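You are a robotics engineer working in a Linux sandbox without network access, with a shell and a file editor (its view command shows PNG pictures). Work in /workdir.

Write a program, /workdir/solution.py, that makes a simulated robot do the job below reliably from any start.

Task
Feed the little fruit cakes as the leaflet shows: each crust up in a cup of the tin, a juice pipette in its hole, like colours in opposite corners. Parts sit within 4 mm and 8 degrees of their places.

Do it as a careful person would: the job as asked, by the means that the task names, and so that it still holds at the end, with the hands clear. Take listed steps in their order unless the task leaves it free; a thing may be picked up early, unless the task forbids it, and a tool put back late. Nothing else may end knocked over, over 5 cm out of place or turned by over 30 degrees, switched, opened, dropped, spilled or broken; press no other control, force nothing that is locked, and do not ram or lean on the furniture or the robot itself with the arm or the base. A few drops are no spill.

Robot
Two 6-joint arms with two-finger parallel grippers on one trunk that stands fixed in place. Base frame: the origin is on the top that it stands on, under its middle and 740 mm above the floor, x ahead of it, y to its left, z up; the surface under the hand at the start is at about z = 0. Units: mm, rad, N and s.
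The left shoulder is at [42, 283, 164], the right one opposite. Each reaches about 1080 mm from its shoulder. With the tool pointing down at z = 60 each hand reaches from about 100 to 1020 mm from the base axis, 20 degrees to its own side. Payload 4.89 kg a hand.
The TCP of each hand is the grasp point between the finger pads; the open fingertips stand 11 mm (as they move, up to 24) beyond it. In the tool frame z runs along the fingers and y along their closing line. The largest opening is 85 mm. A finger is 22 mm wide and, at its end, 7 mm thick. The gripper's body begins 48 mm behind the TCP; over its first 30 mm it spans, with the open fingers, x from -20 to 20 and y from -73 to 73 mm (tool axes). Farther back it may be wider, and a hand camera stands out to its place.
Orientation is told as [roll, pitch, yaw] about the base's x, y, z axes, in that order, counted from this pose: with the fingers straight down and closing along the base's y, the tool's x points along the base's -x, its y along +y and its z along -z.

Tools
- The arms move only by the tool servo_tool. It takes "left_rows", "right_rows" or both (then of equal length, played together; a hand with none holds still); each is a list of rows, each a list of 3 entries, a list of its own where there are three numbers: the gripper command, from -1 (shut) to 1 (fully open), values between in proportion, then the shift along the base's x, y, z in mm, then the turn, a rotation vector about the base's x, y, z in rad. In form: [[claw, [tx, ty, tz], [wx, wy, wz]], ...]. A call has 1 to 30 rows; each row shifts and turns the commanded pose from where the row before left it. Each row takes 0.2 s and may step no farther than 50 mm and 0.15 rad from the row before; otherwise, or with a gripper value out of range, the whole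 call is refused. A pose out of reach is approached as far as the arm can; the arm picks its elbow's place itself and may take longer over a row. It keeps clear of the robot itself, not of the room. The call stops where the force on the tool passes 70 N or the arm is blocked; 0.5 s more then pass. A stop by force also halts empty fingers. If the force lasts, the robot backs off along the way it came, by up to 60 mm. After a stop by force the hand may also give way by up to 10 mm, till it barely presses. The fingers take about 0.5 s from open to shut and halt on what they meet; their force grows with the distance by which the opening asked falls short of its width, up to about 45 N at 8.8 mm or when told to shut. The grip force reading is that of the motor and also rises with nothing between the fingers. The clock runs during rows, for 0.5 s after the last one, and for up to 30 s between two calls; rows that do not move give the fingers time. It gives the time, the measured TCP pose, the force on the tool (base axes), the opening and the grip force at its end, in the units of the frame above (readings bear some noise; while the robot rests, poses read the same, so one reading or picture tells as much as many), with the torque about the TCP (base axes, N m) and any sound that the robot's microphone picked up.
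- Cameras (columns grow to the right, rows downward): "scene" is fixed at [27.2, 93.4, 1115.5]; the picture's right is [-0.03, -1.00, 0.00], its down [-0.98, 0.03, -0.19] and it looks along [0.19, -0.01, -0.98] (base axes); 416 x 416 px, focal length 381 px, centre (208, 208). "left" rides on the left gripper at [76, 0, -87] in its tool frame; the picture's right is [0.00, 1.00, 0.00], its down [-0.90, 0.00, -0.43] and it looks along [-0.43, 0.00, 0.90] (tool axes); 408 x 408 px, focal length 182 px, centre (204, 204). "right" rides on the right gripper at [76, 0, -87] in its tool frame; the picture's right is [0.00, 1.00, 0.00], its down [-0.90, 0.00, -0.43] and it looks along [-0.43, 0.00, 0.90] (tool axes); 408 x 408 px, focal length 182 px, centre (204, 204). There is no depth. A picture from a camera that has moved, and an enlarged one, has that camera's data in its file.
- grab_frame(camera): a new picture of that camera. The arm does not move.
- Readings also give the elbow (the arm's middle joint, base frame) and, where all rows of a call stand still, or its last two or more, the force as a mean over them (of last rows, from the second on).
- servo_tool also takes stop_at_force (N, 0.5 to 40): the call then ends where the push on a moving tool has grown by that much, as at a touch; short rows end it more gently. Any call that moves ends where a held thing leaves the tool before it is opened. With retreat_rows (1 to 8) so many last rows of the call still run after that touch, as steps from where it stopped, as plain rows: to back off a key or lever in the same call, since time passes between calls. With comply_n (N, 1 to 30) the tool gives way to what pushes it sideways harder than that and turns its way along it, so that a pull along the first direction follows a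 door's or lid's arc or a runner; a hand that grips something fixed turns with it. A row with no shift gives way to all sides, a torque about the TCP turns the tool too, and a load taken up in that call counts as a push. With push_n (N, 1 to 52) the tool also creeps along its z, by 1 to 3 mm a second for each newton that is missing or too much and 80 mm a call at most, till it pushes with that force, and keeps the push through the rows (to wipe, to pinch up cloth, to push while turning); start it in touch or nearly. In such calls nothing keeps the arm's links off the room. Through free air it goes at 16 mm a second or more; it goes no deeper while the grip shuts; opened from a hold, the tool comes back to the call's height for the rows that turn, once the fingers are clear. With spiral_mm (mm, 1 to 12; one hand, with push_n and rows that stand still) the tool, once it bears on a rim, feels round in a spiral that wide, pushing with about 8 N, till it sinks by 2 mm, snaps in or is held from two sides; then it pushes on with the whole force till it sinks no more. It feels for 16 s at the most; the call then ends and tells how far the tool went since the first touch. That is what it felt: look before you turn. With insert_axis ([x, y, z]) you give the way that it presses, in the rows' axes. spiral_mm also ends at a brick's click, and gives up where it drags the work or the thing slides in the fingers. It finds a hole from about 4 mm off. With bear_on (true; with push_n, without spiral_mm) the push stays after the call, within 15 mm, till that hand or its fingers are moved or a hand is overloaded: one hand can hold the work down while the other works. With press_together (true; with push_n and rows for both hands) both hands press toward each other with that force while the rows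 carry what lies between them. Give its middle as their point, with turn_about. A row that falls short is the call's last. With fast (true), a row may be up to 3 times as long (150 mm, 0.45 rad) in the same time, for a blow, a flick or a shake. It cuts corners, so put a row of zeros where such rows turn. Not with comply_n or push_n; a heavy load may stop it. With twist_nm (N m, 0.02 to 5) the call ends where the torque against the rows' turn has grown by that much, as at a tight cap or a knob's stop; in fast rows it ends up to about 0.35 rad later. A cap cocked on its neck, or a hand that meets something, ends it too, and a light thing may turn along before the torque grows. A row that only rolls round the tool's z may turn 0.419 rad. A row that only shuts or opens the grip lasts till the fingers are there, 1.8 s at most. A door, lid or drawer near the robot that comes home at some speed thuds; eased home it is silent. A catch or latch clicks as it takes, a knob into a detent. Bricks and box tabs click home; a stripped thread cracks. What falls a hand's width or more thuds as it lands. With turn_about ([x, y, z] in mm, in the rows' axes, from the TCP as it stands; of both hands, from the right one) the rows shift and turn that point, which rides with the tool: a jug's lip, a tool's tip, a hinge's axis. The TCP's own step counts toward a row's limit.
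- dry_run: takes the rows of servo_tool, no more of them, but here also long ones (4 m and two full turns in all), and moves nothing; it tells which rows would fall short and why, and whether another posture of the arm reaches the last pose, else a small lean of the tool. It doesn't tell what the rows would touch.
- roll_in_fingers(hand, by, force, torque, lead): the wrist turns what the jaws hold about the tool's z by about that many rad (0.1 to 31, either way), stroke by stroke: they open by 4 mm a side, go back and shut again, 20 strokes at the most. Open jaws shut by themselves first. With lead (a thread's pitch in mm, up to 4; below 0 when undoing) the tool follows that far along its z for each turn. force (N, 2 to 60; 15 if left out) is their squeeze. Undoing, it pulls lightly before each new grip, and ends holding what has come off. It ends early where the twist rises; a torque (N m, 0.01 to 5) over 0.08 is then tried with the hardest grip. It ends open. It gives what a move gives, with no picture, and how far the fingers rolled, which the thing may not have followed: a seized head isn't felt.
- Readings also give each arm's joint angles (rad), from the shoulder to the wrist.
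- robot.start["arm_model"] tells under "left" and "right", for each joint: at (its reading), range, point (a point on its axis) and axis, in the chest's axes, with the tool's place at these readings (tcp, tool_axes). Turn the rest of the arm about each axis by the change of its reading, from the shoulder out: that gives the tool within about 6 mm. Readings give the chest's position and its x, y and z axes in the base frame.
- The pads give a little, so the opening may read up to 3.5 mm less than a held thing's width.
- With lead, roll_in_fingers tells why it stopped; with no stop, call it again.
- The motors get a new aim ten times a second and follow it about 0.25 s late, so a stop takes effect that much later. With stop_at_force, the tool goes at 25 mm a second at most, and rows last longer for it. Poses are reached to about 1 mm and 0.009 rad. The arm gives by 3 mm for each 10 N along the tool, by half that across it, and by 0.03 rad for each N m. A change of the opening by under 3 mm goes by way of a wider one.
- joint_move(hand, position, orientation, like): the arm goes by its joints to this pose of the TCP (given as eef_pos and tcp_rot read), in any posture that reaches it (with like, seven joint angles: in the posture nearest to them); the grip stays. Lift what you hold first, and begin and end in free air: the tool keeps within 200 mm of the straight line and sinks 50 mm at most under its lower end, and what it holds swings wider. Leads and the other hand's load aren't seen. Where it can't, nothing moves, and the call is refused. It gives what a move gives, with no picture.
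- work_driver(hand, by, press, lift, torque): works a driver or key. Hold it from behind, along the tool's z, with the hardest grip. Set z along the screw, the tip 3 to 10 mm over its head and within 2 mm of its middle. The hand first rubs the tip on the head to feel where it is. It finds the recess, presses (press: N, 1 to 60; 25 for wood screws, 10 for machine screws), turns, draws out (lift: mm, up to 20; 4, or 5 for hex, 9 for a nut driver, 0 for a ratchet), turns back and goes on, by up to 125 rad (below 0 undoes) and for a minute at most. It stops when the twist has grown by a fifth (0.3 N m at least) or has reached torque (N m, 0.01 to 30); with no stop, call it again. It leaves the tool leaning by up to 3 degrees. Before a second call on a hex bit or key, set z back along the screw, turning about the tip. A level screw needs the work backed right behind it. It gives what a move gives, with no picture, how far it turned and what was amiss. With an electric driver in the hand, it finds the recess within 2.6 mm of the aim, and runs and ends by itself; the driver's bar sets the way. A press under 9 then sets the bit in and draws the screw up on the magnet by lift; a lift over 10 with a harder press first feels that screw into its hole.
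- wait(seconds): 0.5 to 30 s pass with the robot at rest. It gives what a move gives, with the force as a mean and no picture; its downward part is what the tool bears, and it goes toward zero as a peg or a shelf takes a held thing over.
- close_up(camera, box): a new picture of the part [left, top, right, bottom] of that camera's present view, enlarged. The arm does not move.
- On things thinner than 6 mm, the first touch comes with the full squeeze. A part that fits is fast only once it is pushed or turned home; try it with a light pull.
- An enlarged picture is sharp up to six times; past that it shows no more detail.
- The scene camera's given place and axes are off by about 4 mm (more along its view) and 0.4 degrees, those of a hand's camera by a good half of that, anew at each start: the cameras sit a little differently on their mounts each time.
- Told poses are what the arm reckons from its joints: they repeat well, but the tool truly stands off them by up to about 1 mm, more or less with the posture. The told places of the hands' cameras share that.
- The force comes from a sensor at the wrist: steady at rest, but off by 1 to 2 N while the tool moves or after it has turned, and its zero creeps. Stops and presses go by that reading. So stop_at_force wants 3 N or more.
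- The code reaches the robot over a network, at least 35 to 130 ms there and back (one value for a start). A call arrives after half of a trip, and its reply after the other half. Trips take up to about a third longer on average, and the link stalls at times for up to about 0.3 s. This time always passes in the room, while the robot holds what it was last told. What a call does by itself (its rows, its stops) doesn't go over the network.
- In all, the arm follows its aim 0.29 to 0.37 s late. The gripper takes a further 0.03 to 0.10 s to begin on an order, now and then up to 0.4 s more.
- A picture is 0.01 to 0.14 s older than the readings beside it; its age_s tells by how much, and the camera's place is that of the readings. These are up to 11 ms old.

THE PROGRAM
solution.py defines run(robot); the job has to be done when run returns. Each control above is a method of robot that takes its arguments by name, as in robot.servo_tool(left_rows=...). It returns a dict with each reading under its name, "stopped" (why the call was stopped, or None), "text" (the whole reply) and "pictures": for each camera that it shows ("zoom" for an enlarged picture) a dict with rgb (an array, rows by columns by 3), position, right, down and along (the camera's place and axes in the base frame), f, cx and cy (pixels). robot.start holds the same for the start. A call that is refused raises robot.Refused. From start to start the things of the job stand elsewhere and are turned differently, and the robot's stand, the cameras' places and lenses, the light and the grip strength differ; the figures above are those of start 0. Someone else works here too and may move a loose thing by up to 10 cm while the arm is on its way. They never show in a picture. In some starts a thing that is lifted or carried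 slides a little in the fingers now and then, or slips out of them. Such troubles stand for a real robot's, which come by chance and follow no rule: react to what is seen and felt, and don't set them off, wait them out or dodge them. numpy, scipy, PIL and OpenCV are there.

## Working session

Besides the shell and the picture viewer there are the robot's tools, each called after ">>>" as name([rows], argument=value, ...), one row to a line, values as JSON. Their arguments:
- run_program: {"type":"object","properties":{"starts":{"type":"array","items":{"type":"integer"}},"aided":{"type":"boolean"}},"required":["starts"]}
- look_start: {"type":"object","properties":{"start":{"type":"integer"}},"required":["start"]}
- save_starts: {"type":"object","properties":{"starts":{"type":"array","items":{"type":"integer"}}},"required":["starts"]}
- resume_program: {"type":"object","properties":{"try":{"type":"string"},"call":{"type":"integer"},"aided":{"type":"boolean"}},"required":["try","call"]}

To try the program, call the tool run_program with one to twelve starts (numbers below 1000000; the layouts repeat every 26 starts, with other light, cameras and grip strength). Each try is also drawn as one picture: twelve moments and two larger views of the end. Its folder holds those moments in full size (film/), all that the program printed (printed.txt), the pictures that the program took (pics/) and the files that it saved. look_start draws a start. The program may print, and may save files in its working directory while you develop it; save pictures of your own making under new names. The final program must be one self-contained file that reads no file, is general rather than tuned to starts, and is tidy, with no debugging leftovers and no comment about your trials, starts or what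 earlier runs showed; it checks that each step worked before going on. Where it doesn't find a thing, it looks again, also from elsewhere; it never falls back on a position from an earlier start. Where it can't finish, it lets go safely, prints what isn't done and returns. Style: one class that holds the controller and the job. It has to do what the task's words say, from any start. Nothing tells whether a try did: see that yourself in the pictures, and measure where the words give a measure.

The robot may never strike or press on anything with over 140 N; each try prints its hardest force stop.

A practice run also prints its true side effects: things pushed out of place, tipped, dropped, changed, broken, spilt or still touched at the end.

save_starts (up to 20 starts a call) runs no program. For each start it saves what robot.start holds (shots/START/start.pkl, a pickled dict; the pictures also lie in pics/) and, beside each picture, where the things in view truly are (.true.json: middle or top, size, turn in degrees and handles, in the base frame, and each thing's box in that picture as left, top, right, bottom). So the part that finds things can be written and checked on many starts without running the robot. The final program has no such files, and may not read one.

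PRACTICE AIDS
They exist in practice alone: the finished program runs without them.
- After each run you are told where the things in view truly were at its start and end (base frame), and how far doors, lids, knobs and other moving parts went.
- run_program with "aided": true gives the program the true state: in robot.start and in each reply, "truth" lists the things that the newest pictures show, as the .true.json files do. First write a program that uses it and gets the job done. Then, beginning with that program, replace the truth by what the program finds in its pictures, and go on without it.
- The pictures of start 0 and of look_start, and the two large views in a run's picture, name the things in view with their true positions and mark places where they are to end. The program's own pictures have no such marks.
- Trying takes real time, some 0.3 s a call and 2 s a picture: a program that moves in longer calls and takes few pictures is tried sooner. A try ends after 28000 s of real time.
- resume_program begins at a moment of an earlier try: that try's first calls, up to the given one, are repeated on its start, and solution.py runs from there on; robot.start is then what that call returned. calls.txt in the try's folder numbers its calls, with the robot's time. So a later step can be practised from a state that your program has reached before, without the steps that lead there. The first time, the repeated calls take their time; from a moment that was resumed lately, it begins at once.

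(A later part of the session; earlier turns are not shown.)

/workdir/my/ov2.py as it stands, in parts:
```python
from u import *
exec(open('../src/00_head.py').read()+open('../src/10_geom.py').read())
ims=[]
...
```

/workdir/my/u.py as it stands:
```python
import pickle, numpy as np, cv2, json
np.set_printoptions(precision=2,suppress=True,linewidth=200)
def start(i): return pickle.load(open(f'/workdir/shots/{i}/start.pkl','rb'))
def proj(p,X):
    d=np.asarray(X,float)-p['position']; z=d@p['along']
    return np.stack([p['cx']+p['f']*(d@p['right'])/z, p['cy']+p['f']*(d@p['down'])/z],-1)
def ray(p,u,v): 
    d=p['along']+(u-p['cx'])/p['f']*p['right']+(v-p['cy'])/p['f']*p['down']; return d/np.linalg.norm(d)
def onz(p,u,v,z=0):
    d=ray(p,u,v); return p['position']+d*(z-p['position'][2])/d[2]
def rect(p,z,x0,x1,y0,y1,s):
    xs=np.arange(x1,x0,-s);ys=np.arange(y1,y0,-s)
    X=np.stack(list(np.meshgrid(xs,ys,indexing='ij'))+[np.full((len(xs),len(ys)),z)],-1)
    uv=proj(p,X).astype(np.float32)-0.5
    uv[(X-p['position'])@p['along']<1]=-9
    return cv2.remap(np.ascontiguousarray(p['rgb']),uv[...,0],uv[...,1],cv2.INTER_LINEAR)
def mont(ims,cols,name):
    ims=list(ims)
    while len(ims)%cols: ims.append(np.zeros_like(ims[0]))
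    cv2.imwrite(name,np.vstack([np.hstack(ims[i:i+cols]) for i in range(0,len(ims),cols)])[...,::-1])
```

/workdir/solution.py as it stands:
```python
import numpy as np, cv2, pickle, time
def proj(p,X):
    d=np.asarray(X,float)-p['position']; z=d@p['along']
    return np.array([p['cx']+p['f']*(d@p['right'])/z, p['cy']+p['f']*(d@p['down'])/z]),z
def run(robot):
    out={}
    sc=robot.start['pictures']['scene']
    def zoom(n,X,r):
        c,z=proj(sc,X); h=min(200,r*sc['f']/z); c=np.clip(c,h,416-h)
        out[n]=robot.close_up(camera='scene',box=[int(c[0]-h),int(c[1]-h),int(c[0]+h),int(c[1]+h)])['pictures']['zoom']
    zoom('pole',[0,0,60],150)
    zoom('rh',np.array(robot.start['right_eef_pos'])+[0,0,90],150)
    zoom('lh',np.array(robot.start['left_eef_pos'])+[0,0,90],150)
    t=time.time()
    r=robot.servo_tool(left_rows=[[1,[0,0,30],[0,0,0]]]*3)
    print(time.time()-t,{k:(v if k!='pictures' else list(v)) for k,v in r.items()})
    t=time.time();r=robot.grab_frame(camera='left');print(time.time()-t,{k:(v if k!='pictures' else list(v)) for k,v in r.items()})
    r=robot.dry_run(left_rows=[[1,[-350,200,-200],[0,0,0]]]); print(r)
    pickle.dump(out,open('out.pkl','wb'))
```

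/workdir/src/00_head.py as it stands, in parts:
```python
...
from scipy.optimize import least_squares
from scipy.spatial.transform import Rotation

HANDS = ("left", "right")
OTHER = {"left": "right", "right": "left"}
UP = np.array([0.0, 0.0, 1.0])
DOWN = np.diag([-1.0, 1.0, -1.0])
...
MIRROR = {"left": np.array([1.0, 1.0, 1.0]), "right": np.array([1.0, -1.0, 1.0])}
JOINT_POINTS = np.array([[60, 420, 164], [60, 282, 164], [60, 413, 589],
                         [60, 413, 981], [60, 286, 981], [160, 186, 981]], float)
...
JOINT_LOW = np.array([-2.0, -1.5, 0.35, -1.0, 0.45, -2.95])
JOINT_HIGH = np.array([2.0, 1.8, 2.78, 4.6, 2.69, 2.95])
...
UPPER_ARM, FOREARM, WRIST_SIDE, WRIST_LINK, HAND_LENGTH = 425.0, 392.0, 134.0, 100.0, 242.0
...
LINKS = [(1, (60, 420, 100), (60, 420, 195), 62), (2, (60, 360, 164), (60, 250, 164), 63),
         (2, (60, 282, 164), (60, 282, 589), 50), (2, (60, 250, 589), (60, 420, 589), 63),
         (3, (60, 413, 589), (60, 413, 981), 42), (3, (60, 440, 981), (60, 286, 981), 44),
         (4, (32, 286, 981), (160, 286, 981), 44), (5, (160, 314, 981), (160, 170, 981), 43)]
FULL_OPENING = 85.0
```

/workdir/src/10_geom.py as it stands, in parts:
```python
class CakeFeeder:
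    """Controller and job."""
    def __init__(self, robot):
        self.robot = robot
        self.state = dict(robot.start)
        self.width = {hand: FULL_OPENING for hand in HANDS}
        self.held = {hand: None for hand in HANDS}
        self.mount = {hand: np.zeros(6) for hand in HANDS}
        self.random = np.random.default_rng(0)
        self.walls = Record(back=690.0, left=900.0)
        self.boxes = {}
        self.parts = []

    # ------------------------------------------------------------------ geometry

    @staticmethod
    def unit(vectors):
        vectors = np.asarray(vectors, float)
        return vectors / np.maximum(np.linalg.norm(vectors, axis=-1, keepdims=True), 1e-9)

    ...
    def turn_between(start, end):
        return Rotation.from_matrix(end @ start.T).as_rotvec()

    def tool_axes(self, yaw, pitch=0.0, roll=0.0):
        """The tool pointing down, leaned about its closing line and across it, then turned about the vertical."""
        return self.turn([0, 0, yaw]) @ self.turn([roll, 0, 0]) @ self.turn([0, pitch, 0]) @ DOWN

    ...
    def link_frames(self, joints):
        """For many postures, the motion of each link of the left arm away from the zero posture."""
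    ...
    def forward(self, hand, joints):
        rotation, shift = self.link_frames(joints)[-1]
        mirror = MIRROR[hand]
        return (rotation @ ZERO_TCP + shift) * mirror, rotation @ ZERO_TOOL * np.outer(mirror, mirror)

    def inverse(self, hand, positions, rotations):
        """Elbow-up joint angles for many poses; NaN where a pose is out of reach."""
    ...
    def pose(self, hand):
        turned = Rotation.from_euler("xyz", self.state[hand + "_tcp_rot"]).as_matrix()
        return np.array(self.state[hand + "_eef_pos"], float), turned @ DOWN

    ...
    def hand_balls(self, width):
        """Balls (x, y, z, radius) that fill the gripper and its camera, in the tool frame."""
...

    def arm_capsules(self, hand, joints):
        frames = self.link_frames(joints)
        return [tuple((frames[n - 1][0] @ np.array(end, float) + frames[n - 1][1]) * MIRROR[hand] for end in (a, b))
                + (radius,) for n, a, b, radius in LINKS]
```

View /workdir/my/a.png

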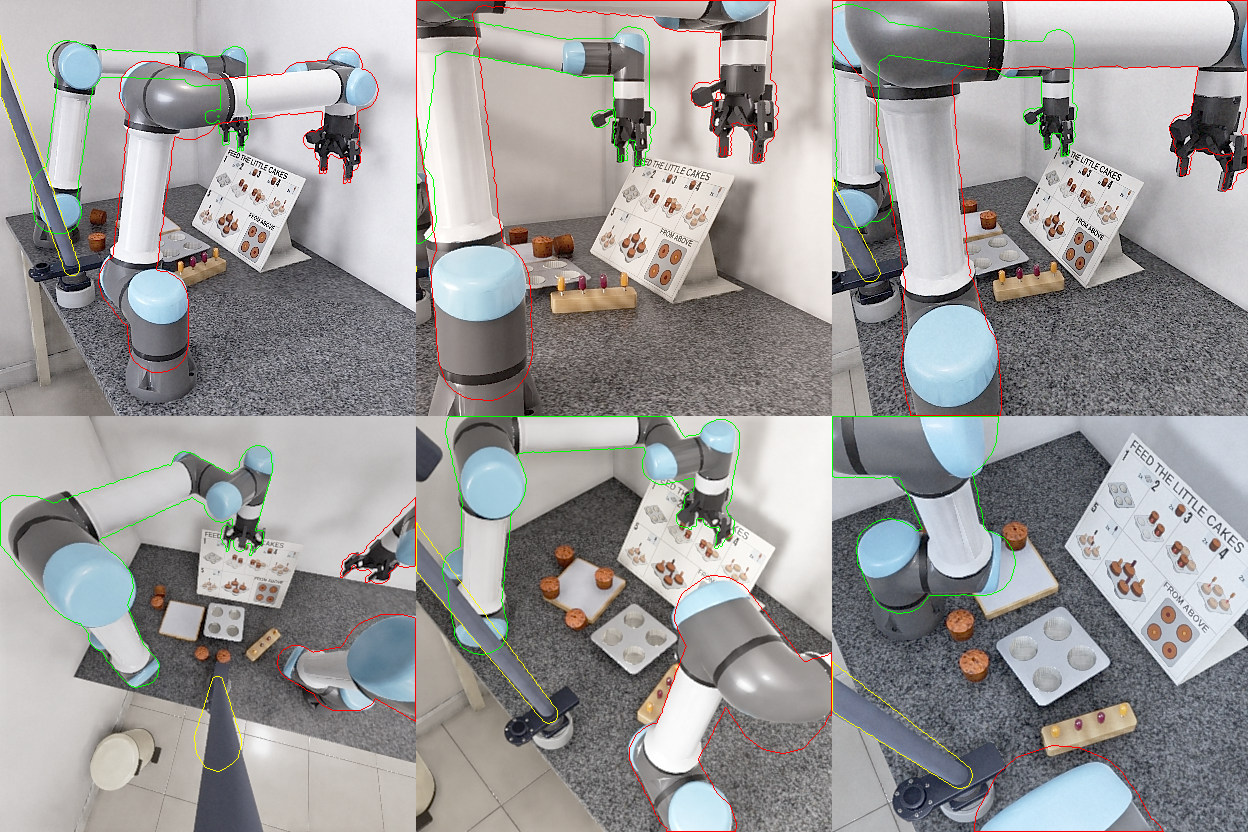

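```bash
cd /workdir/src; python3 - <<'E'
s=open('10_geom.py').read()
i=s.index('    def arm_capsules')
s=s[:i]
s=s.replace('''        self.boxes = {}
        self.parts = []
''','''        self.boxes = {}
        self.parts = []
        self.link_balls = [(count, self.chain(a, b, radius)) for count, a, b, radius in LINKS]
        self.link_index = np.concatenate([[index] * len(balls) for index, (_, balls) in enumerate(self.link_balls)])
        self.trunk_balls = np.vstack([self.chain(*capsule) for capsule in TRUNK])
''')
open('10_geom.py','w').write(s)
s=open('00_head.py').read()
s=s.replace('FULL_OPENING = 85.0\n','''TRUNK = [((-5, 0, 100), (-195, 0, 840), 24), ((-190, -90, 850), (-190, 90, 850), 100), ((0, 0, 10), (0, 0, 45), 50),
         ((-100, 12, 88), (68, 12, 88), 15), ((-100, -12, 88), (68, -12, 88), 15)]
FULL_OPENING = 85.0
''').replace('from scipy.spatial.t','from scipy.sparse.csgraph import dijkstra\nfrom scipy.spatial.distance import cdist\nfrom scipy.spatial.t')
s=s.replace('(2, (60, 250, 589), (60, 420, 589), 63)','(2, (60, 250, 589), (60, 400, 589), 63)')
open('00_head.py','w').write(s)
E
cat > 20_motion.py <<'E'
    @staticmethod
    def chain(start, end, radius):
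        """Balls (x, y, z, radius) that fill a capsule."""
        count = int(np.linalg.norm(np.subtract(end, start)) / (0.8 * radius)) + 2
        return np.linspace([*start, radius], [*end, radius], count)

    @staticmethod
    def carried(balls, positions, rotations):
        """The same balls for each of many poses."""
        centres = balls[:, :3] @ rotations.transpose(0, 2, 1) + positions[:, None]
        return np.concatenate([centres, np.broadcast_to(balls[:, 3:], centres.shape[:2] + (1,))], axis=2)

    def arm_balls(self, hand, joints):
        frames = self.link_frames(joints)
        balls = [self.carried(balls, *frames[count - 1][::-1]) for count, balls in self.link_balls]
        return np.concatenate(balls, axis=1) * np.append(MIRROR[hand], 1)

    def foot_balls(self, hand):
        return self.chain((60, 420, 10), (60, 420, 50), 77) * np.append(MIRROR[hand], 1)

    def standing_balls(self, hand, joints=None):
        """One whole arm, as it stands or in the given posture."""
        joints = self.joints(hand) if joints is None else joints
        gripper = self.carried(self.hand_balls(self.state[hand + "_opening"]), *self.forward(hand, joints))
        return np.vstack([self.arm_balls(hand, joints)[0], gripper[0], self.foot_balls(hand)])

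    @staticmethod
    def outside(excess):
        """Signed distance to a solid, from how far a point lies beyond each pair of its faces."""
        return np.linalg.norm(np.maximum(excess, 0), axis=-1) + np.minimum(excess.max(axis=-1), 0)

    def box_distance(self, box, points):
        return self.outside(np.abs((points - box.centre) @ box.axes) - box.half)

    def part_distance(self, part, points):
        offset = points - part.centre
        along = offset @ part.axis
        across = np.sqrt(np.maximum((offset ** 2).sum(-1) - along ** 2, 0))
        return self.outside(np.stack([across, np.abs(along)], axis=-1) - SIZE[part.kind])

    @staticmethod
    def gap(moving, fixed):
        """For each posture, the least distance between two sets of balls."""
        if fixed.ndim == 2:
            apart = cdist(moving[..., :3].reshape(-1, 3), fixed[:, :3]).reshape(*moving.shape[:2], -1)
        else:
            apart = np.linalg.norm(moving[:, :, None, :3] - fixed[:, None, :, :3], axis=-1)
        return (apart - moving[:, :, 3:] - fixed[..., None, :, 3]).min(axis=(1, 2))

    def slack(self, hand, joints, width, load=None, ignore=(), floor=0.0, other=None):
        """For many postures, the room left beyond the safety margins; below zero where one is broken."""
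        joints = np.atleast_2d(joints)
        result = np.full(len(joints), -np.inf)
        valid = ~np.isnan(joints[:, 0])
        if not valid.any():
            return result
        positions, rotations = self.forward(hand, joints[valid])
        tool = self.hand_balls(width)
        if load is not None:
            radius, half = SIZE[load.kind]
            reach = max(half - radius, 0) * load.axis
            tool = np.vstack([tool, self.chain(load.centre - reach, load.centre + reach, 1.25 * radius)])
        gripper, arm = self.carried(tool, positions, rotations), self.arm_balls(hand, joints[valid])
        link = self.link_index
        outer = np.concatenate([gripper, arm[:, link >= 4]], axis=1)
        margin = np.concatenate([np.where(tool[:, 3] < 7, 1.5, 4.0), np.full((link >= 4).sum(), 10.0)])
        points, padded = outer[..., :3], outer[..., 3] + margin
        distances = [points[..., 2] - floor]
        distances += [self.box_distance(box, points) - box.margin for box in self.boxes.values()]
        distances += [self.part_distance(part, points) for part in self.parts
                      if not any(part is ignored for ignored in ignore)]
        whole = np.concatenate([gripper, arm[:, link >= 1]], axis=1)
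        wrist = np.concatenate([gripper, arm[:, link >= 5]], axis=1)
        result[valid] = np.min([
            (np.min(distances, axis=0) - padded).min(axis=1),
            self.walls.back - 15 - (whole[..., 0] + whole[..., 3]).max(axis=1),
            self.walls.left - 15 - (whole[..., 1] + whole[..., 3]).max(axis=1),
            self.gap(whole, self.trunk_balls) - 8,
            self.gap(whole, self.standing_balls(OTHER[hand], other)) - 25,
            self.gap(wrist, self.foot_balls(hand)) - 8,
            self.gap(wrist, arm[:, link <= 3]) - 15,
            self.gap(gripper, arm[:, link == 4]) - 10,
            np.linalg.norm((positions - HAND_LENGTH * rotations[:, :, 2] - JOINT_POINTS[0] * MIRROR[hand])[:, :2],
                           axis=1) - 175], axis=0)
        return result

    # ------------------------------------------------------------------- moving

    def way_is_free(self, hand, start, end, floor, ends):
        """Whether the straight line in joint space keeps some extra room, less near the ends of the whole path."""
        count = int(np.abs((end - start) * JOINT_WEIGHT).sum() / 25) + 2
        postures = np.linspace(start, end, count)
        needed = np.full(count, 12.0)
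        for posture, room in ends:
            needed = np.minimum(needed, room - 2 + 0.05 * np.abs((postures - posture) * JOINT_WEIGHT).sum(axis=1))
        return bool((self.slack(hand, postures, self.width[hand], self.held[hand], floor=floor) >= needed).all())

    def plan_path(self, hand, goal):
        """Postures that lead to the goal above all things on the table, or None."""
        start, width, load = self.joints(hand), self.width[hand], self.held[hand]
        for floor in (TRAVEL_FLOOR, 70.0, 0.0):
            room = self.slack(hand, [start, goal], width, load, floor=floor)
            if room.min() >= 0:
                break
        ends = list(zip((start, goal), room))
        if self.way_is_free(hand, start, goal, floor, ends):
            return [start, goal]
        positions, rotations = self.forward(hand, [start, goal])
        raised = np.vstack([self.inverse(hand, positions + rise * UP, rotations) for rise in (50, 120, 220, 320)])
        for spread in (0.25, 0.5, 0.8):
            drawn = start + self.random.random((150, 1)) * (goal - start) + self.random.normal(0, spread, (150, 6))
            drawn = np.vstack([raised, np.clip(drawn, JOINT_LOW, JOINT_HIGH)])
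            nodes = np.vstack([start, goal, drawn[self.slack(hand, drawn, width, load, floor=floor) > 12][:50]])
            lengths, checked = cdist(nodes * JOINT_WEIGHT, nodes * JOINT_WEIGHT) + 60, {}
            for _ in range(120):
                before = dijkstra(lengths, indices=1, return_predecessors=True)[1]
                if before[0] < 0:
                    break
                route = [0]
                while route[-1] != 1:
                    route.append(before[route[-1]])
                for a, b in zip(route, route[1:]):
                    if (a, b) not in checked:
                        checked[a, b] = checked[b, a] = self.way_is_free(hand, nodes[a], nodes[b], floor, ends)
                    if not checked[a, b]:
                        lengths[a, b] = lengths[b, a] = 0
                        break
                else:
                    return list(nodes[route])
        return None

    def servo(self, hand, steps, **options):
        """Plays (shift, turn) steps at the present opening; returns why the robot stopped, or None."""
        claw = float(np.clip(2 * self.width[hand] / FULL_OPENING - 1, -1, 1))
        rows = [[claw, [float(v) for v in shift], [float(v) for v in turn]] for shift, turn in steps]
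        reply = self.robot.servo_tool(**{hand + "_rows": rows}, **options)
        self.state.update(reply)
        return reply["stopped"]

    def follow(self, hand, poses, rest=1, **options):
        """Moves the tool through close poses; returns why the robot stopped, or None."""
        poses = list(poses) + [poses[-1]] * rest
        for first in range(0, len(poses), 30):
            chain = [self.pose(hand)] + poses[first:first + 30]
            steps = [(b[0] - a[0], self.turn_between(a[1], b[1])) for a, b in zip(chain, chain[1:])]
            if np.linalg.norm(steps[0][0]) > 49.9 or np.linalg.norm(steps[0][1]) > 0.149:
                return "fell short"
            stopped = self.servo(hand, steps, **options)
            if stopped:
                return stopped
        return None

    @staticmethod
    def eased(rows):
        """Shares of a way that would take so many rows at full speed, with a gentle start and end."""
        steps = np.array([0.4] + [1.0] * max(int(np.ceil(rows - 1.2)), 0) + [0.55, 0.25])
        return np.cumsum(steps) / steps.sum()

    def glide(self, hand, position, rotation, step=25.0, **options):
        """A straight move; returns why the robot stopped, or None."""
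        start, start_rotation = self.pose(hand)
        turn = self.turn_between(start_rotation, rotation)
        shares = self.eased(max(np.linalg.norm(position - start) / step, np.linalg.norm(turn) / 0.12))
        return self.follow(hand, [(start + share * (position - start), self.turn(share * turn) @ start_rotation)
                                  for share in shares], **options)

    def is_at(self, hand, position, rotation, tolerance=4.0):
        here, turned = self.pose(hand)
        return (np.linalg.norm(here - position) < tolerance
                and np.linalg.norm(self.turn_between(turned, rotation)) < 0.04)

    def travel(self, hand, goal):
        """Takes the arm to a posture round all known obstacles; tells whether it got there."""
        target = [value[0] for value in self.forward(hand, goal)]
        for _ in range(2):
            if self.is_at(hand, *target, tolerance=1.5):
                return True
            path = self.plan_path(hand, goal)
            if path is None:
                return False
            poses = []
            for start, end in zip(path, path[1:]):
                positions, rotations = self.forward(hand, np.linspace(start, end, 21))
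                turns = Rotation.from_matrix(rotations[1:] @ rotations[:-1].transpose(0, 2, 1)).magnitude()
                rows = max(20 * np.linalg.norm(np.diff(positions, axis=0), axis=1).max() / 42,
                           20 * turns.max() / 0.135, np.abs(end - start).max() / 0.16)
                poses += zip(*self.forward(hand, start + self.eased(rows)[:, None] * (end - start)))
            if self.follow(hand, poses):
                return False
            if self.is_at(hand, *target):
                return True
        return False

    def set_opening(self, hand, width, rows=3):
        self.width[hand] = float(np.clip(width, 0, FULL_OPENING))
        self.servo(hand, [(np.zeros(3), np.zeros(3))] * rows)
        return self.state[hand + "_opening"]

E
cat >> 00_head.py <<'E'
JOINT_WEIGHT = np.array([500.0, 550.0, 450.0, 280.0, 240.0, 130.0])
TRAVEL_FLOOR = 95.0
SIZE = {"cake": (27.5, 25.0), "apple": (7.5, 33.0), "grape": (7.5, 33.0)}
E
cat > 30_camera.py <<'E'
    # ------------------------------------------------------------------ cameras

    def shoot(self, camera, box=None):
        """A new picture, or an enlarged part of it, with the robot's shape at that moment."""
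        if box is None:
            picture = self.robot.grab_frame(camera=camera)["pictures"][camera]
        else:
            picture = self.robot.close_up(camera=camera, box=[int(edge) for edge in box])["pictures"]["zoom"]
        told_axes = Rotation.from_matrix(np.column_stack([picture[k] for k in ("right", "down", "along")]))
        shot = Record(camera=camera, rgb=np.ascontiguousarray(picture["rgb"]), f=picture["f"],
                      middle=np.array([picture["cx"], picture["cy"]]) - 0.5,
                      told=(np.array(picture["position"], float), told_axes.as_matrix()),
                      robot=np.vstack([self.trunk_balls] + [self.standing_balls(hand) for hand in HANDS]))
        return self.mounted(shot, self.mount.get(camera, np.zeros(6)))

    def mounted(self, shot, mount):
        """Sets where the picture was taken from: the told place, corrected by the mount's error."""
        position, axes = shot.told
        shot.position, shot.axes = position + axes @ mount[:3], axes @ self.turn(mount[3:])
        return shot

    @staticmethod
    def project(shot, points):
        local = (points - shot.position) @ shot.axes
        return shot.middle + shot.f * local[..., :2] / np.maximum(local[..., 2:], 1.0)

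    def rays(self, shot, pixels):
        flat = (np.asarray(pixels, float) - shot.middle) / shot.f
        return self.unit(flat @ shot.axes[:, :2].T + shot.axes[:, 2])

    def on_level(self, shot, pixels, height):
        rays = self.rays(shot, pixels)
        return shot.position + rays * (height - shot.position[2]) / np.minimum(rays[..., 2:], -1e-3)

    @staticmethod
    def behind(eye, points, balls, margin):
        """Which points the balls hide from the eye."""
        offsets, centres = points - eye, balls[:, :3] - eye
        lengths = np.linalg.norm(offsets, axis=-1, keepdims=True)
        along = offsets / lengths @ centres.T
        nearest = np.clip(along, 0, lengths)
        squared = (centres ** 2).sum(axis=1) - 2 * nearest * along + nearest ** 2
        return ((squared < (balls[:, 3] + margin) ** 2) & (along > 20)).any(axis=-1)

    def in_view(self, shot, points, margin=4.0):
        pixels = self.project(shot, points)
        inside = ((pixels > 1) & (pixels < np.array(shot.rgb.shape[1::-1]) - 2)).all(axis=-1)
        return inside & ~self.behind(shot.position, points, shot.robot, margin)

    def sample(self, shot, image, points):
        """Values of an image of this shot at a two-dimensional array of points."""
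        pixels = self.project(shot, points).astype(np.float32)
        return cv2.remap(image, pixels[..., 0], pixels[..., 1], cv2.INTER_LINEAR, borderMode=cv2.BORDER_REPLICATE)

    @staticmethod
    def grid(low, high, step, height):
        x, y = np.meshgrid(np.arange(low[0], high[0], step), np.arange(low[1], high[1], step), indexing="ij")
        return np.stack([x, y, np.full(x.shape, float(height))], axis=-1)

    def grid_in_view(self, shot, grid, margin=4.0):
        coarse = self.in_view(shot, grid[2::4, 2::4], margin).astype(np.uint8)
        return cv2.resize(coarse, grid.shape[1::-1], interpolation=cv2.INTER_NEAREST) > 0

    def camera_now(self, hand):
        position, rotation = self.pose(hand)
        picture = self.robot.start["pictures"][hand]
        view = Record(told=(position + rotation @ CAMERA_PLACE, rotation @ CAMERA_AXES), f=picture["f"],
                      middle=np.array([picture["cx"], picture["cy"]]), size=picture["rgb"].shape[0])
        return self.mounted(view, self.mount[hand])

    def zoom(self, hand, point, radius):
        """An enlarged picture of a ball of space, from where the hand is."""
        view = self.camera_now(hand)
        corners = self.project(view, point + radius * np.vstack([view.axes.T, -view.axes.T]))
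        side = int(np.clip(np.ptp(corners, axis=0).max(), view.size / 6, view.size))
        corner = np.clip(np.round(self.project(view, point) - side / 2), 0, view.size - side)
        return self.shoot(hand, [*corner, *(corner + side)] if side < 0.9 * view.size else None)

E
cat >> 00_head.py <<'E'
CAMERA_PLACE = np.array([76.0, 0.0, -87.0])
CAMERA_AXES = np.array([[0.0, -0.9025, -0.4307], [1.0, 0.0, 0.0], [0.0, -0.4307, 0.9025]])
E
cat > x_util.py <<'E'

import pickle, time, traceback
np.set_printoptions(precision=2,suppress=True,linewidth=200)
LOG=[]
def log(*a):
    LOG.append(' '.join(str(x) for x in a)); open('log.txt','w').write('\n'.join(LOG)+'\n')
E
cat > x1.py <<'E'
def run(robot):
    c=CakeFeeder(robot); out={}
    T=robot.start['truth']; T=T['things'] if isinstance(T,dict) and 'things' in T else T
    log(T)
    def th(n): return [t for t in T if t['name'].startswith(n)]
    def st(h): 
        s=c.state; log('  ',s['time'],s[h+'_eef_pos'],s[h+'_tcp_rot'],s[h+'_contact_force'],s[h+'_opening'],s[h+'_grip_force'],s['stopped'])
    def go(h,p,R):
        ok=c.travel(h,c.inverse(h,np.array(p,float),R)[0]); log('go',h,p,ok); st(h)
    def truth(n):
        r=robot.grab_frame(camera='scene'); log([ (t['name'][:6],t['centre'],t['tilt']) for t in r['truth'] if n in t['name']])
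    try:
        c.walls.back=740
        for h in HANDS:
            p,R=c.pose(h); c.glide(h,np.array([p[0],p[1],430]),R,step=40); st(h)
        tin=np.array(th('four')[0]['centre']); yaw=np.radians(th('four')[0]['yaw'])
        h='right'
        go('left',[430,330,520],DOWN)
        out['cal']=[]
        for z,y,pi in [(330,0,0),(170,0,0),(170,1.6,0),(170,-1.6,0),(150,-1.6,.4),(170,-2.9,0)]:
            R=c.tool_axes(y+.8,pi); go(h,[tin[0]-40,tin[1]-100,z],R); out['cal'].append(c.shoot(h))
        out['tin']=[]
        for y in (-1.2,1.6):
            go(h,[tin[0],tin[1],210],c.tool_axes(y)); out['tin'].append(c.zoom(h,tin+[0,0,13],125))
        ck=min(th('little'),key=lambda t:t['centre'][1]); P=np.array(ck['centre']); out['cake']=[]
        for y,pi in [(1.6,-.5),(0.3,.1),(1.6,0.43)]:
            R=c.tool_axes(y,pi); go(h,P-R@[0,0,130],R); out['cake'].append(c.zoom(h,P,50))
        R=c.tool_axes(1.57); go(h,P+[0,0,100],R); out['cake'].append(c.zoom(h,P,50))
        c.glide(h,P+[0,0,24],R); st(h)
        for w in (64,60,56,53,50):
            c.set_opening(h,w); log(w); st(h)
        out['held']=[c.shoot(h)]
        c.glide(h,P+[0,0,120],R,rest=3); st(h)
        out['held']+=[c.shoot(h),c.zoom(h,P+[0,0,96],50)]
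        truth('cake')
        c.glide(h,P+[0,0,30],R); st(h)
        c.glide(h,P+[0,0,18],R,step=2,stop_at_force=4); st(h); log(c.state['text'])
        c.set_opening(h,85); st(h)
        c.glide(h,P+[0,0,120],R); st(h)
        truth('cake')
        out['pip']=[]
        P=np.array(th('apple')[0]['centre'])
        for y,pi in [(1.6,-.7),(0.3,-.3),(1.6,0.43)]:
            R=c.tool_axes(y,pi); go(h,P-R@[0,0,130],R); out['pip'].append(c.zoom(h,P+[0,0,15],40))
        R=c.tool_axes(1.57); go(h,P+[0,0,110],R); out['pip'].append(c.zoom(h,P+[0,0,15],40))
        c.set_opening(h,40); st(h)
        c.glide(h,P+[0,0,33],R); st(h)
        for w in (20,17,14,11):
            c.set_opening(h,w); log(w); st(h)
        c.glide(h,P+[0,0,133],R,rest=3); st(h)
        out['held']+=[c.shoot(h),c.zoom(h,P+[0,0,100],40)]
        truth('pip')
        R2=c.tool_axes(-1.57,-1.0); go('left',P+[0,0,100]-R2@[40,0,130],R2); out['held'].append(c.zoom('left',P+[0,0,100],50))
    except Exception: log(traceback.format_exc())
    pickle.dump(out,open('out.pkl','wb'))
E
cat 00_head.py 10_geom.py 20_motion.py 30_camera.py x_util.py x1.py > ../solution.py
```

```text
(no output)
```

>>> run_program(starts=[9], aided=true)

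```text
start 9: the program ran to its end; ended at 102 s after 63 calls; force stops 0; side effects: none; picture: runs/006_start9/film.png
truly, at the start (base frame, mm): four cup tin middle [349.0, 74.0, 14.0], turned -101.0 degrees; little fruit cake middle [176.0, 86.0, 25.0], turned -15.0 degrees; apple juice pipette middle [227.0, -83.0, 37.0], turned -114.0 degrees; little fruit cake middle [206.0, 435.0, 25.0], turned 132.0 degrees; grape juice pipette middle [268.0, -101.0, 37.0], turned -114.0 degrees; little fruit cake middle [366.0, 250.0, 33.0], turned -104.0 degrees; apple juice pipette middle [349.0, -136.0, 37.0], turned -114.0 degrees; little fruit cake middle [215.0, 302.0, 43.0], turned 94.0 degrees; grape juice pipette middle [308.0, -119.0, 37.0], turned -114.0 degrees; cake feeding leaflet middle [587.0, 78.0, 133.0], turned -87.0 degrees; cooling board middle [261.0, 309.0, 9.0], turned -99.0 degrees; pipette rack middle [289.0, -110.0, 15.0], turned -114.0 degrees
truly, at the end (base frame, mm): four cup tin middle [349.0, 74.0, 14.0], turned -101.0 degrees; little fruit cake middle [177.0, 87.0, 25.0], turned -15.0 degrees; apple juice pipette middle [229.0, -83.0, 37.0], turned -107.0 degrees; grape juice pipette middle [268.0, -101.0, 37.0], turned -114.0 degrees; little fruit cake middle [366.0, 250.0, 33.0], turned -104.0 degrees; apple juice pipette middle [349.0, -136.0, 37.0], turned -114.0 degrees; little fruit cake middle [215.0, 302.0, 43.0], turned 94.0 degrees; grape juice pipette middle [308.0, -118.0, 37.0], turned -114.0 degrees; pipette rack middle [289.0, -110.0, 15.0], turned -114.0 degrees; cooling board middle [261.0, 309.0, 9.0], turned -99.0 degrees; cake feeding leaflet middle [587.0, 78.0, 133.0], turned -87.0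 degrees
```

```bash
cd /workdir; cut -c1-400 $(ls -d runs/* | tail -1)/log.txt
```

```text
[{'name': 'four cup tin', 'centre': [349.0, 74.0, 14.0], 'size': [172.0, 172.0, 27.0], 'yaw': -101.0, 'tilt': 0, 'foot_top_z': [0.0, 27.0]}, {'name': 'little fruit cake', 'centre': [176.0, 86.0, 25.0], 'size': [55.0, 55.0, 50.0], 'yaw': -15.0, 'tilt': 0, 'foot_top_z': [0.0, 50.0]}, {'name': 'apple juice pipette', 'centre': [227.0, -83.0, 37.0], 'size': [15.0, 15.0, 66.0], 'yaw': -114.0, 'tilt': 2,
   2.1 [537.2, 160.8, 429.8] [0.0, 0.0, 0.0] [-0.2, 0.6, 0.2] 85.1 0.1 None
   4.1 [493.9, -358.5, 429.8] [0.0, 0.0, 0.002] [0.7, -0.8, -0.7] 85.1 0.0 None
go left [430, 330, 520] True
   6.6 [430.2, 329.9, 520.4] [-0.002, 0.0, 0.0] [-0.1, 0.4, 0.4] 85.1 0.0 None
go right [np.float64(309.0), np.float64(-26.0), 330] True
   10.0 [309.0, -27.0, 330.0] [0.002, 0.0, 0.797] [1.1, -0.3, -0.8] 85.1 0.1 None
go right [np.float64(309.0), np.float64(-26.0), 170] True
   12.2 [309.3, -25.3, 169.9] [0.002, 0.0, 0.796] [1.4, 0.1, -0.3] 85.1 0.0 None
go right [np.float64(309.0), np.float64(-26.0), 170] True
   16.1 [309.4, -26.0, 170.0] [-0.002, -0.002, 2.401] [1.7, 1.2, -0.8] 85.1 0.1 None
go right [np.float64(309.0), np.float64(-26.0), 170] True
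   22.3 [309.0, -26.0, 170.2] [-0.004, 0.002, -0.796] [-0.6, -1.2, 0.5] 85.1 0.0 None
go right [np.float64(309.0), np.float64(-26.0), 150] True
   24.3 [308.9, -26.4, 150.0] [0.0, 0.396, -0.803] [-0.5, -0.6, 2.0] 85.1 0.0 None
go right [np.float64(309.0), np.float64(-26.0), 170] True
   27.8 [309.2, -26.0, 170.0] [0.002, 0.003, -2.098] [-1.5, -1.6, 1.4] 85.1 0.1 None
go right [np.float64(349.0), np.float64(74.0), 210] True
   30.6 [349.2, 74.2, 210.6] [-0.004, -0.003, -1.198] [-0.8, -1.8, 0.7] 85.1 0.0 None
go right [np.float64(349.0), np.float64(74.0), 210] True
   36.3 [349.3, 74.2, 209.6] [0.004, 0.0, 1.593] [1.9, 0.1, -0.9] 85.1 0.0 None
go right [177.82  23.7  139.09] True
   38.9 [177.5, 23.2, 139.3] [-0.007, -0.496, 1.606] [1.9, 1.2, -1.2] 85.1 0.0 None
go right [188.4   89.84 154.35] True
   42.5 [188.4, 89.9, 154.8] [0.002, 0.098, 0.3] [0.4, -0.2, -0.1] 85.1 0.2 None
go right [174.42 140.17 143.17] True
   46.9 [174.4, 141.0, 142.9] [0.0, 0.435, 1.602] [2.2, 0.0, -0.2] 85.1 0.1 None
go right [176.  86. 125.] True
   49.2 [175.8, 85.5, 125.2] [0.0, -0.005, 1.571] [1.9, 0.2, -0.6] 85.1 0.0 None
   51.2 [175.9, 85.7, 48.9] [0.003, 0.0, 1.571] [2.0, 0.7, -0.7] 85.1 0.0 None
64
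   52.7 [175.9, 85.7, 48.9] [0.003, 0.0, 1.571] [1.8, 1.0, -0.9] 63.9 0.1 None
60
   54.1 [175.9, 85.7, 48.9] [0.003, 0.0, 1.571] [2.3, 0.5, -0.9] 60.0 0.0 None
56
   55.4 [175.9, 85.7, 48.8] [0.003, 0.0, 1.571] [2.1, 0.8, -0.7] 55.9 0.1 None
53
   56.8 [175.9, 85.7, 48.8] [0.003, 0.0, 1.571] [1.9, 0.5, -1.2] 53.1 0.2 None
50
   58.1 [175.9, 85.7, 48.9] [0.003, 0.0, 1.571] [2.4, 0.6, -0.8] 53.1 9.7 None
   60.8 [176.2, 85.9, 145.7] [0.0, 0.005, 1.562] [2.0, 0.6, -2.3] 53.1 9.7 None
[('little', [177.0, 86.0, 121.0], 0), ('little', [206.0, 435.0, 25.0], 0), ('little', [366.0, 250.0, 33.0], 27), ('little', [215.0, 302.0, 43.0], 0), ('cake f', [587.0, 78.0, 133.0], 0)]
   63.1 [176.5, 86.2, 54.5] [0.002, -0.003, 1.571] [1.6, 0.4, -1.6] 53.1 9.6 None
   64.9 [176.3, 86.2, 48.8] [0.002, -0.003, 1.571] [0.3, 0.2, 0.7] 53.1 9.9 stopped in row 6 (right hand): the force on the tool changed by as much as was asked; the commanded pose now lies on the row's line, as far along as the tool got
time: 64.9
left_eef_pos: [430.4, 329.9, 520.3]
left_tcp_rot: [0.0, 0.0, 0.0]
left_contact_force: [0.0, 0.1, 0.2]
left_wrist_torque: [-0.02, -0.01, 0.02]
left_opening: 85.1
left_grip_force: 0.0
left_joint angles: [-0.12, -0.213, 0.0, 1.299, 1.086, 1.571, -0.12]
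left_elbow: [-27.8, 402.1, 579.0]
right_eef_pos: [176.3, 86.2, 48.8]
right_tcp_rot: [0.002, -0.003, 1.571]
right_contact_force: [0.3, 0.2, 0.7]
right_wrist_torque: [-0.01, 0.08, 0.02]
right_opening: 53.1
right_grip_force: 9.9
right_joint angles: [1.082, 0.3, 0.0, 2.063, 2.367, 1.567, -0.489]
right_elbow: [113.1, -306.1, 570.1]
right joints allow a turn about the tool's z of: [3.491, -2.443]
chest position: [0.1, 0.0, 163.8]
chest axes: [[1.0, 0.0, 0.0], [0.0, 1.0, 0.0], [0.0, 0.0, 1.0]]
stopped in row 6 (right hand): the force on the tool changed by as much as was asked; the commanded pose now lies on the row's line, as far along as the tool got
   66.5 [176.3, 86.2, 48.7] [0.002, -0.003, 1.571] [-0.1, -0.1, 0.5] 85.1 0.2 None
   68.6 [175.9, 85.7, 145.1] [-0.005, 0.001, 1.571] [0.6, -0.1, -0.1] 85.1 0.0 None
[('little', [177.0, 87.0, 25.0], 0), ('little', [206.0, 435.0, 25.0], 0), ('little', [366.0, 250.0, 33.0], 27), ('little', [215.0, 302.0, 43.0], 0), ('cake f', [587.0, 78.0, 133.0], 0)]
go right [ 229.45 -166.71  136.43] True
   72.8 [229.2, -165.8, 136.6] [-0.005, -0.694, 1.608] [0.0, 0.8, -1.2] 85.1 0.0 None
go right [190.3  -94.35 161.19] True
   77.5 [190.5, -94.1, 160.7] [0.002, -0.307, 0.295] [-0.8, -0.5, -0.4] 85.1 0.1 None
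go right [225.42 -28.83 155.17] True
   81.1 [225.5, -29.1, 155.3] [-0.002, 0.431, 1.595] [0.6, -0.7, 0.9] 85.1 0.0 None
go right [227. -83. 147.] True
   83.4 [227.0, -83.0, 147.4] [-0.002, 0.0, 1.574] [0.5, 0.9, 0.0] 85.1 0.0 None
   85.2 [227.0, -83.0, 147.4] [-0.002, 0.0, 1.574] [0.7, 0.7, 0.1] 40.5 0.0 None
   87.1 [226.9, -83.1, 69.9] [-0.002, 0.0, 1.574] [0.4, 0.3, 0.4] 40.5 0.0 None
20
   88.7 [226.9, -83.1, 69.9] [-0.002, 0.0, 1.574] [0.5, 0.0, 0.1] 20.5 0.1 None
17
   90.0 [226.9, -83.1, 69.8] [-0.002, 0.0, 1.574] [0.1, 0.2, 0.3] 17.2 0.0 None
14
   91.4 [226.9, -83.1, 69.8] [-0.002, 0.0, 1.574] [0.3, -0.1, -0.1] 14.7 1.4 None
11
   92.9 [226.9, -83.1, 69.8] [-0.002, 0.0, 1.574] [0.4, 0.1, 0.2] 14.7 12.9 None
   95.0 [226.4, -83.4, 168.2] [0.002, 0.005, 1.565] [0.1, 0.4, 0.0] 11.3 0.0 stopped in row 8 (right hand): the held thing left the tool; the commanded pose is now the measured one
[('apple ', [229.0, -83.0, 37.0], 2), ('grape ', [268.0, -101.0, 37.0], 2), ('apple ', [349.0, -136.0, 37.0], 2), ('grape ', [308.0, -118.0, 37.0], 2), ('pipett', [289.0, -110.0, 15.0], 0)]
go left [226.93   4.78 240.9 ] True
   102.2 [226.5, 4.3, 241.4] [-0.005, -1.002, -1.562] [1.4, -2.2, -2.7] 85.1 0.0 None
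```

```bash
cd /workdir/my; cat >> u.py <<'E'
import glob
def load_src(g):
    exec(''.join(open(f).read() for f in sorted(glob.glob('/workdir/src/[0-9]*.py'))),g)
def gam(a,g=0.7): return (255*(a/255.)**g).astype(np.uint8)
E
python3 -c "
from u import *
o=pickle.load(open('../runs/006_start9/out.pkl','rb'))
mont([s.rgb for s in o['cal'][:1]+o['tin'][:1]+o['cake'][2:]+o['held'][1:2]+o['held'][3:4]+o['held'][5:]+o['pip'][2:]],3,'a.png')
"; tail -12 ../runs/006_start9/calls.txt | cut -c1-300
```

```text
52 85.2 s servo_tool
53 87.1 s servo_tool
54 88.7 s servo_tool
55 90.0 s servo_tool
56 91.4 s servo_tool
57 92.9 s servo_tool
58 95.0 s servo_tool
59 95.1 s grab_frame
60 95.2 s close_up
61 95.3 s grab_frame
62 102.2 s servo_tool
63 102.3 s close_up
```

View /workdir/my/a.png

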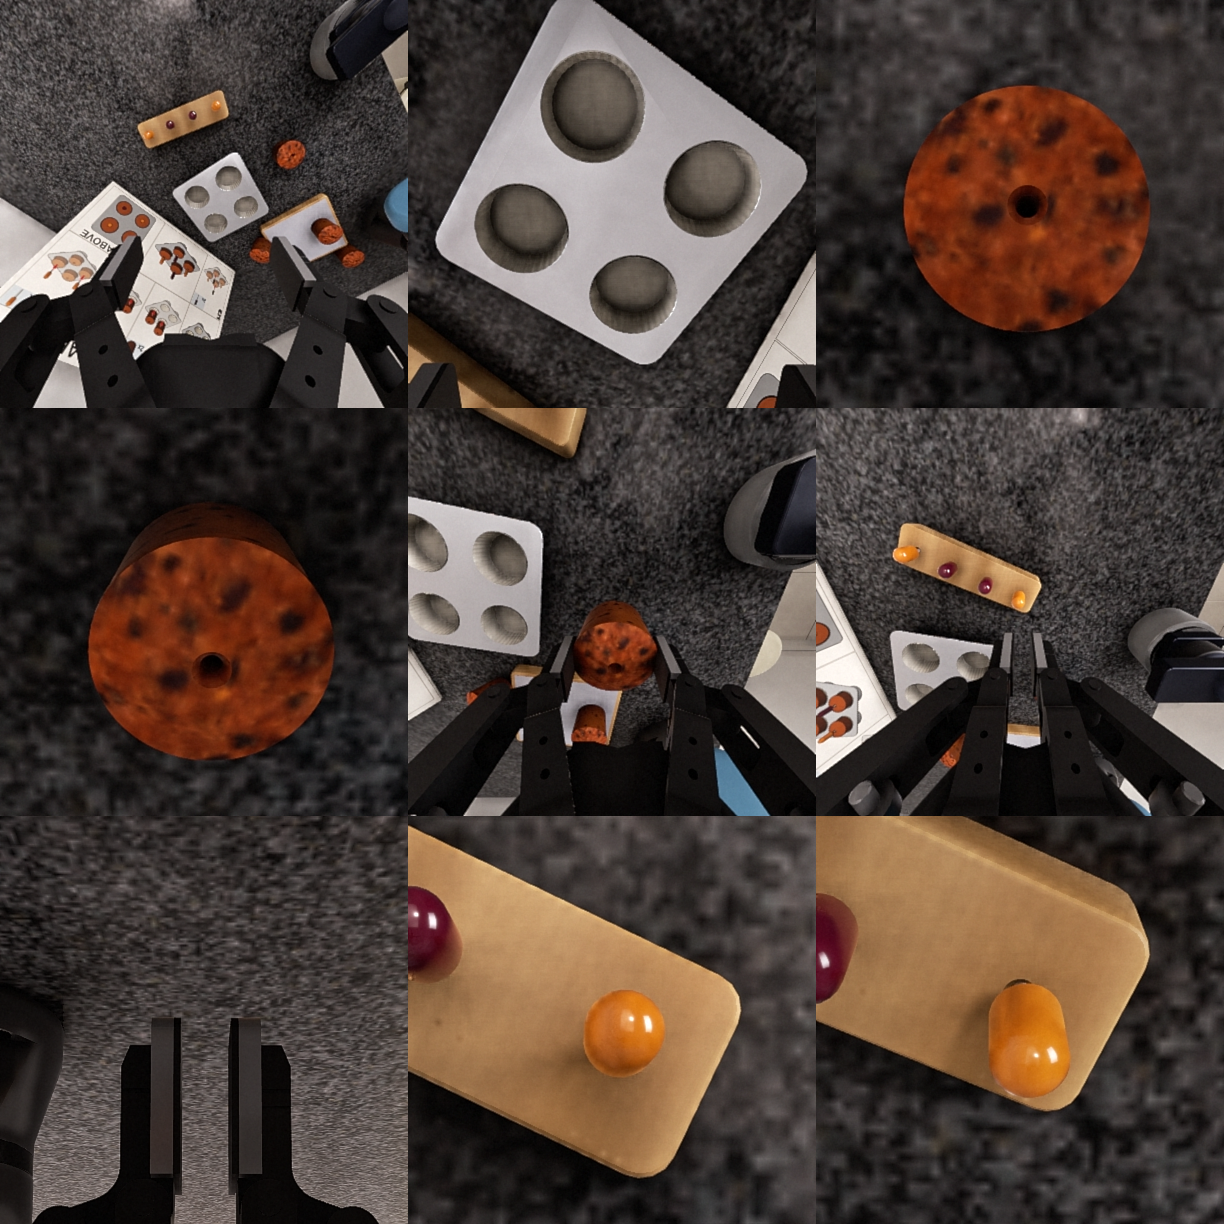

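```bash
cd /workdir/src; cat > x2.py <<'E'
def run(robot):
    c=CakeFeeder(robot); out={}
    robot.start['pictures']={h:robot.grab_frame(camera=h)['pictures'][h] for h in HANDS}
    c.state.update(robot.wait(seconds=0.5))
    def st(h): 
        s=c.state; log('  ',s['time'],s[h+'_eef_pos'],s[h+'_tcp_rot'],s[h+'_contact_force'],s[h+'_opening'],s[h+'_grip_force'],(s['stopped'] or '')[:70])
    def go(h,p,R):
        ok=c.travel(h,c.inverse(h,np.array(p,float),R)[0])
        if not ok: log('go',h,p,ok); st(h)
    def truth(n):
        r=robot.grab_frame(camera='right'); log([ (t['name'][:6],t['centre'],t['tilt'],t['foot_top_z']) for t in r['truth'] if n in t['name']])
    try:
        c.walls.back=740; h='right'
        go('left',[430,330,520],DOWN)
        c.set_opening(h,85)
        a=np.radians(-101+90); cup=np.array([349,74,0])+c.turn([0,0,a])@[-42,-42,0]
        P=np.array([177.,87,25]); R=c.tool_axes(1.57)
        go(h,P+[0,0,100],R); c.glide(h,P+[0,0,28],R); c.set_opening(h,50); st(h)
        c.glide(h,P+[0,0,120],R); st(h)
        R=c.tool_axes(0.6)
        go(h,cup+[0,0,130],R); c.glide(h,cup+[0,0,75],R); truth('little')
        c.glide(h,cup+[0,0,48],R,step=2,stop_at_force=4); st(h); truth('little')
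        c.set_opening(h,70); c.glide(h,cup+[0,0,130],R); truth('little');truth('tin'); out['incup']=[c.zoom(h,cup+[0,0,35],50)]
        P=np.array([229.,-83,37]); R=c.tool_axes(0.)
        c.set_opening(h,40)
        go(h,P+[0,0,110],R); c.glide(h,P+[0,0,33],R); c.set_opening(h,11); st(h)
        c.glide(h,P+[0,0,133],R,rest=3); st(h); truth('apple')
        out['held']=[c.zoom(h,P+[0,0,100],40)]
        for y,pi in ((-1.57,-.9),(-0.8,-.8),(-2.4,-.8)):
            R2=c.tool_axes(y,pi); go('left',P+[0,0,100]-R2@[50,0,120],R2); out['held'].append(c.zoom('left',P+[0,0,100],50))
        go('left',[430,330,520],DOWN)
        go(h,cup+[0,0,150],R); out['held'].append(c.zoom(h,cup+[0,0,90],60))
        c.glide(h,cup+[0,0,124],R); out['held'].append(c.zoom(h,cup+[0,0,80],50)); truth('apple'); st(h)
        c.glide(h,cup+[0,0,75],R,step=2,stop_at_force=3); st(h); truth('apple')
        out['held'].append(c.zoom(h,cup+[0,0,60],50))
        c.set_opening(h,30); c.glide(h,cup+[0,0,160],R); truth('apple'); c.set_opening(h,85)
        for y in (0.6,2.0):
            R2=c.tool_axes(y,-.9); go(h,cup+[0,0,60]-R2@[30,0,140],R2); out['incup'].append(c.zoom(h,cup+[0,0,60],45))
    except Exception: log(traceback.format_exc())
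    pickle.dump(out,open('out.pkl','wb'))
E
cat [0-9]*.py x_util.py x2.py > ../solution.py; cd ../my; cat > t1.py <<'E'
from u import *
load_src(globals())
o=pickle.load(open('../runs/006_start9/out.pkl','rb')); c=CakeFeeder(Record(start=start(9)))
for s in o['tin']:
    g=c.grid((349-130,74-130),(349+130,74+130),.25,27); im=c.sample(s,s.rgb,g)
    m=(im[...,2]>140).astype(np.uint8)
    for k in cv2.findContours(m,cv2.RETR_LIST,cv2.CHAIN_APPROX_NONE)[0]:
        if cv2.contourArea(k)>16*1000:
            e=cv2.fitEllipse(k) if cv2.contourArea(k)<16*5000 else cv2.minAreaRect(k); print(np.array(e[0][::-1])/4+[349-130,74-130],np.array(e[1])/4)
E
python3 t1.py
```

```text
[402.13 102.71] [57.7  60.17]
[385.51  19.54] [58.37 60.23]
[319.47 119.7 ] [58.78 59.24]
[302.52  36.62] [58.97 59.82]
[345.94  86.13] [203.63 193.34]
[379.96  26.85] [57.01 60.15]
[347.88  77.  ] [172.83 172.59]
```

>>> resume_program(try="006_start9", call=63, aided=true)

```text
start 9: the program ran to its end; ended at 182 s after 50 calls; force stops 6, the hardest at 106 N; side effects: none; picture: runs/007_start9/film.png
truly, at the start (base frame, mm): four cup tin middle [349.0, 74.0, 14.0], turned -101.0 degrees; little fruit cake middle [176.0, 86.0, 25.0], turned -15.0 degrees; apple juice pipette middle [227.0, -83.0, 37.0], turned -114.0 degrees; little fruit cake middle [206.0, 435.0, 25.0], turned 132.0 degrees; grape juice pipette middle [268.0, -101.0, 37.0], turned -114.0 degrees; little fruit cake middle [366.0, 250.0, 33.0], turned -104.0 degrees; apple juice pipette middle [349.0, -136.0, 37.0], turned -114.0 degrees; little fruit cake middle [215.0, 302.0, 43.0], turned 94.0 degrees; grape juice pipette middle [308.0, -119.0, 37.0], turned -114.0 degrees; cake feeding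 leaflet middle [587.0, 78.0, 133.0], turned -87.0 degrees; cooling board middle [261.0, 309.0, 9.0], turned -99.0 degrees; pipette rack middle [289.0, -110.0, 15.0], turned -114.0 degrees
truly, at the end (base frame, mm): four cup tin middle [349.0, 74.0, 14.0], turned -101.0 degrees; little fruit cake middle [177.0, 87.0, 25.0], turned -15.0 degrees; apple juice pipette middle [323.0, 23.0, 34.0], turned -77.0 degrees; little fruit cake middle [206.0, 435.0, 25.0], turned 132.0 degrees; grape juice pipette middle [268.0, -101.0, 37.0], turned -114.0 degrees; little fruit cake middle [366.0, 250.0, 33.0], turned -104.0 degrees; apple juice pipette middle [349.0, -136.0, 37.0], turned -114.0 degrees; little fruit cake middle [215.0, 302.0, 43.0], turned 94.0 degrees; grape juice pipette middle [308.0, -118.0, 37.0], turned -114.0 degrees; pipette rack middle [289.0, -110.0, 15.0], turned -114.0 degrees; cake feeding leaflet middle [587.0, 78.0, 133.0], turned -87.0 degrees; cooling board middle [261.0, 309.0, 9.0], turned -99.0 degrees
```

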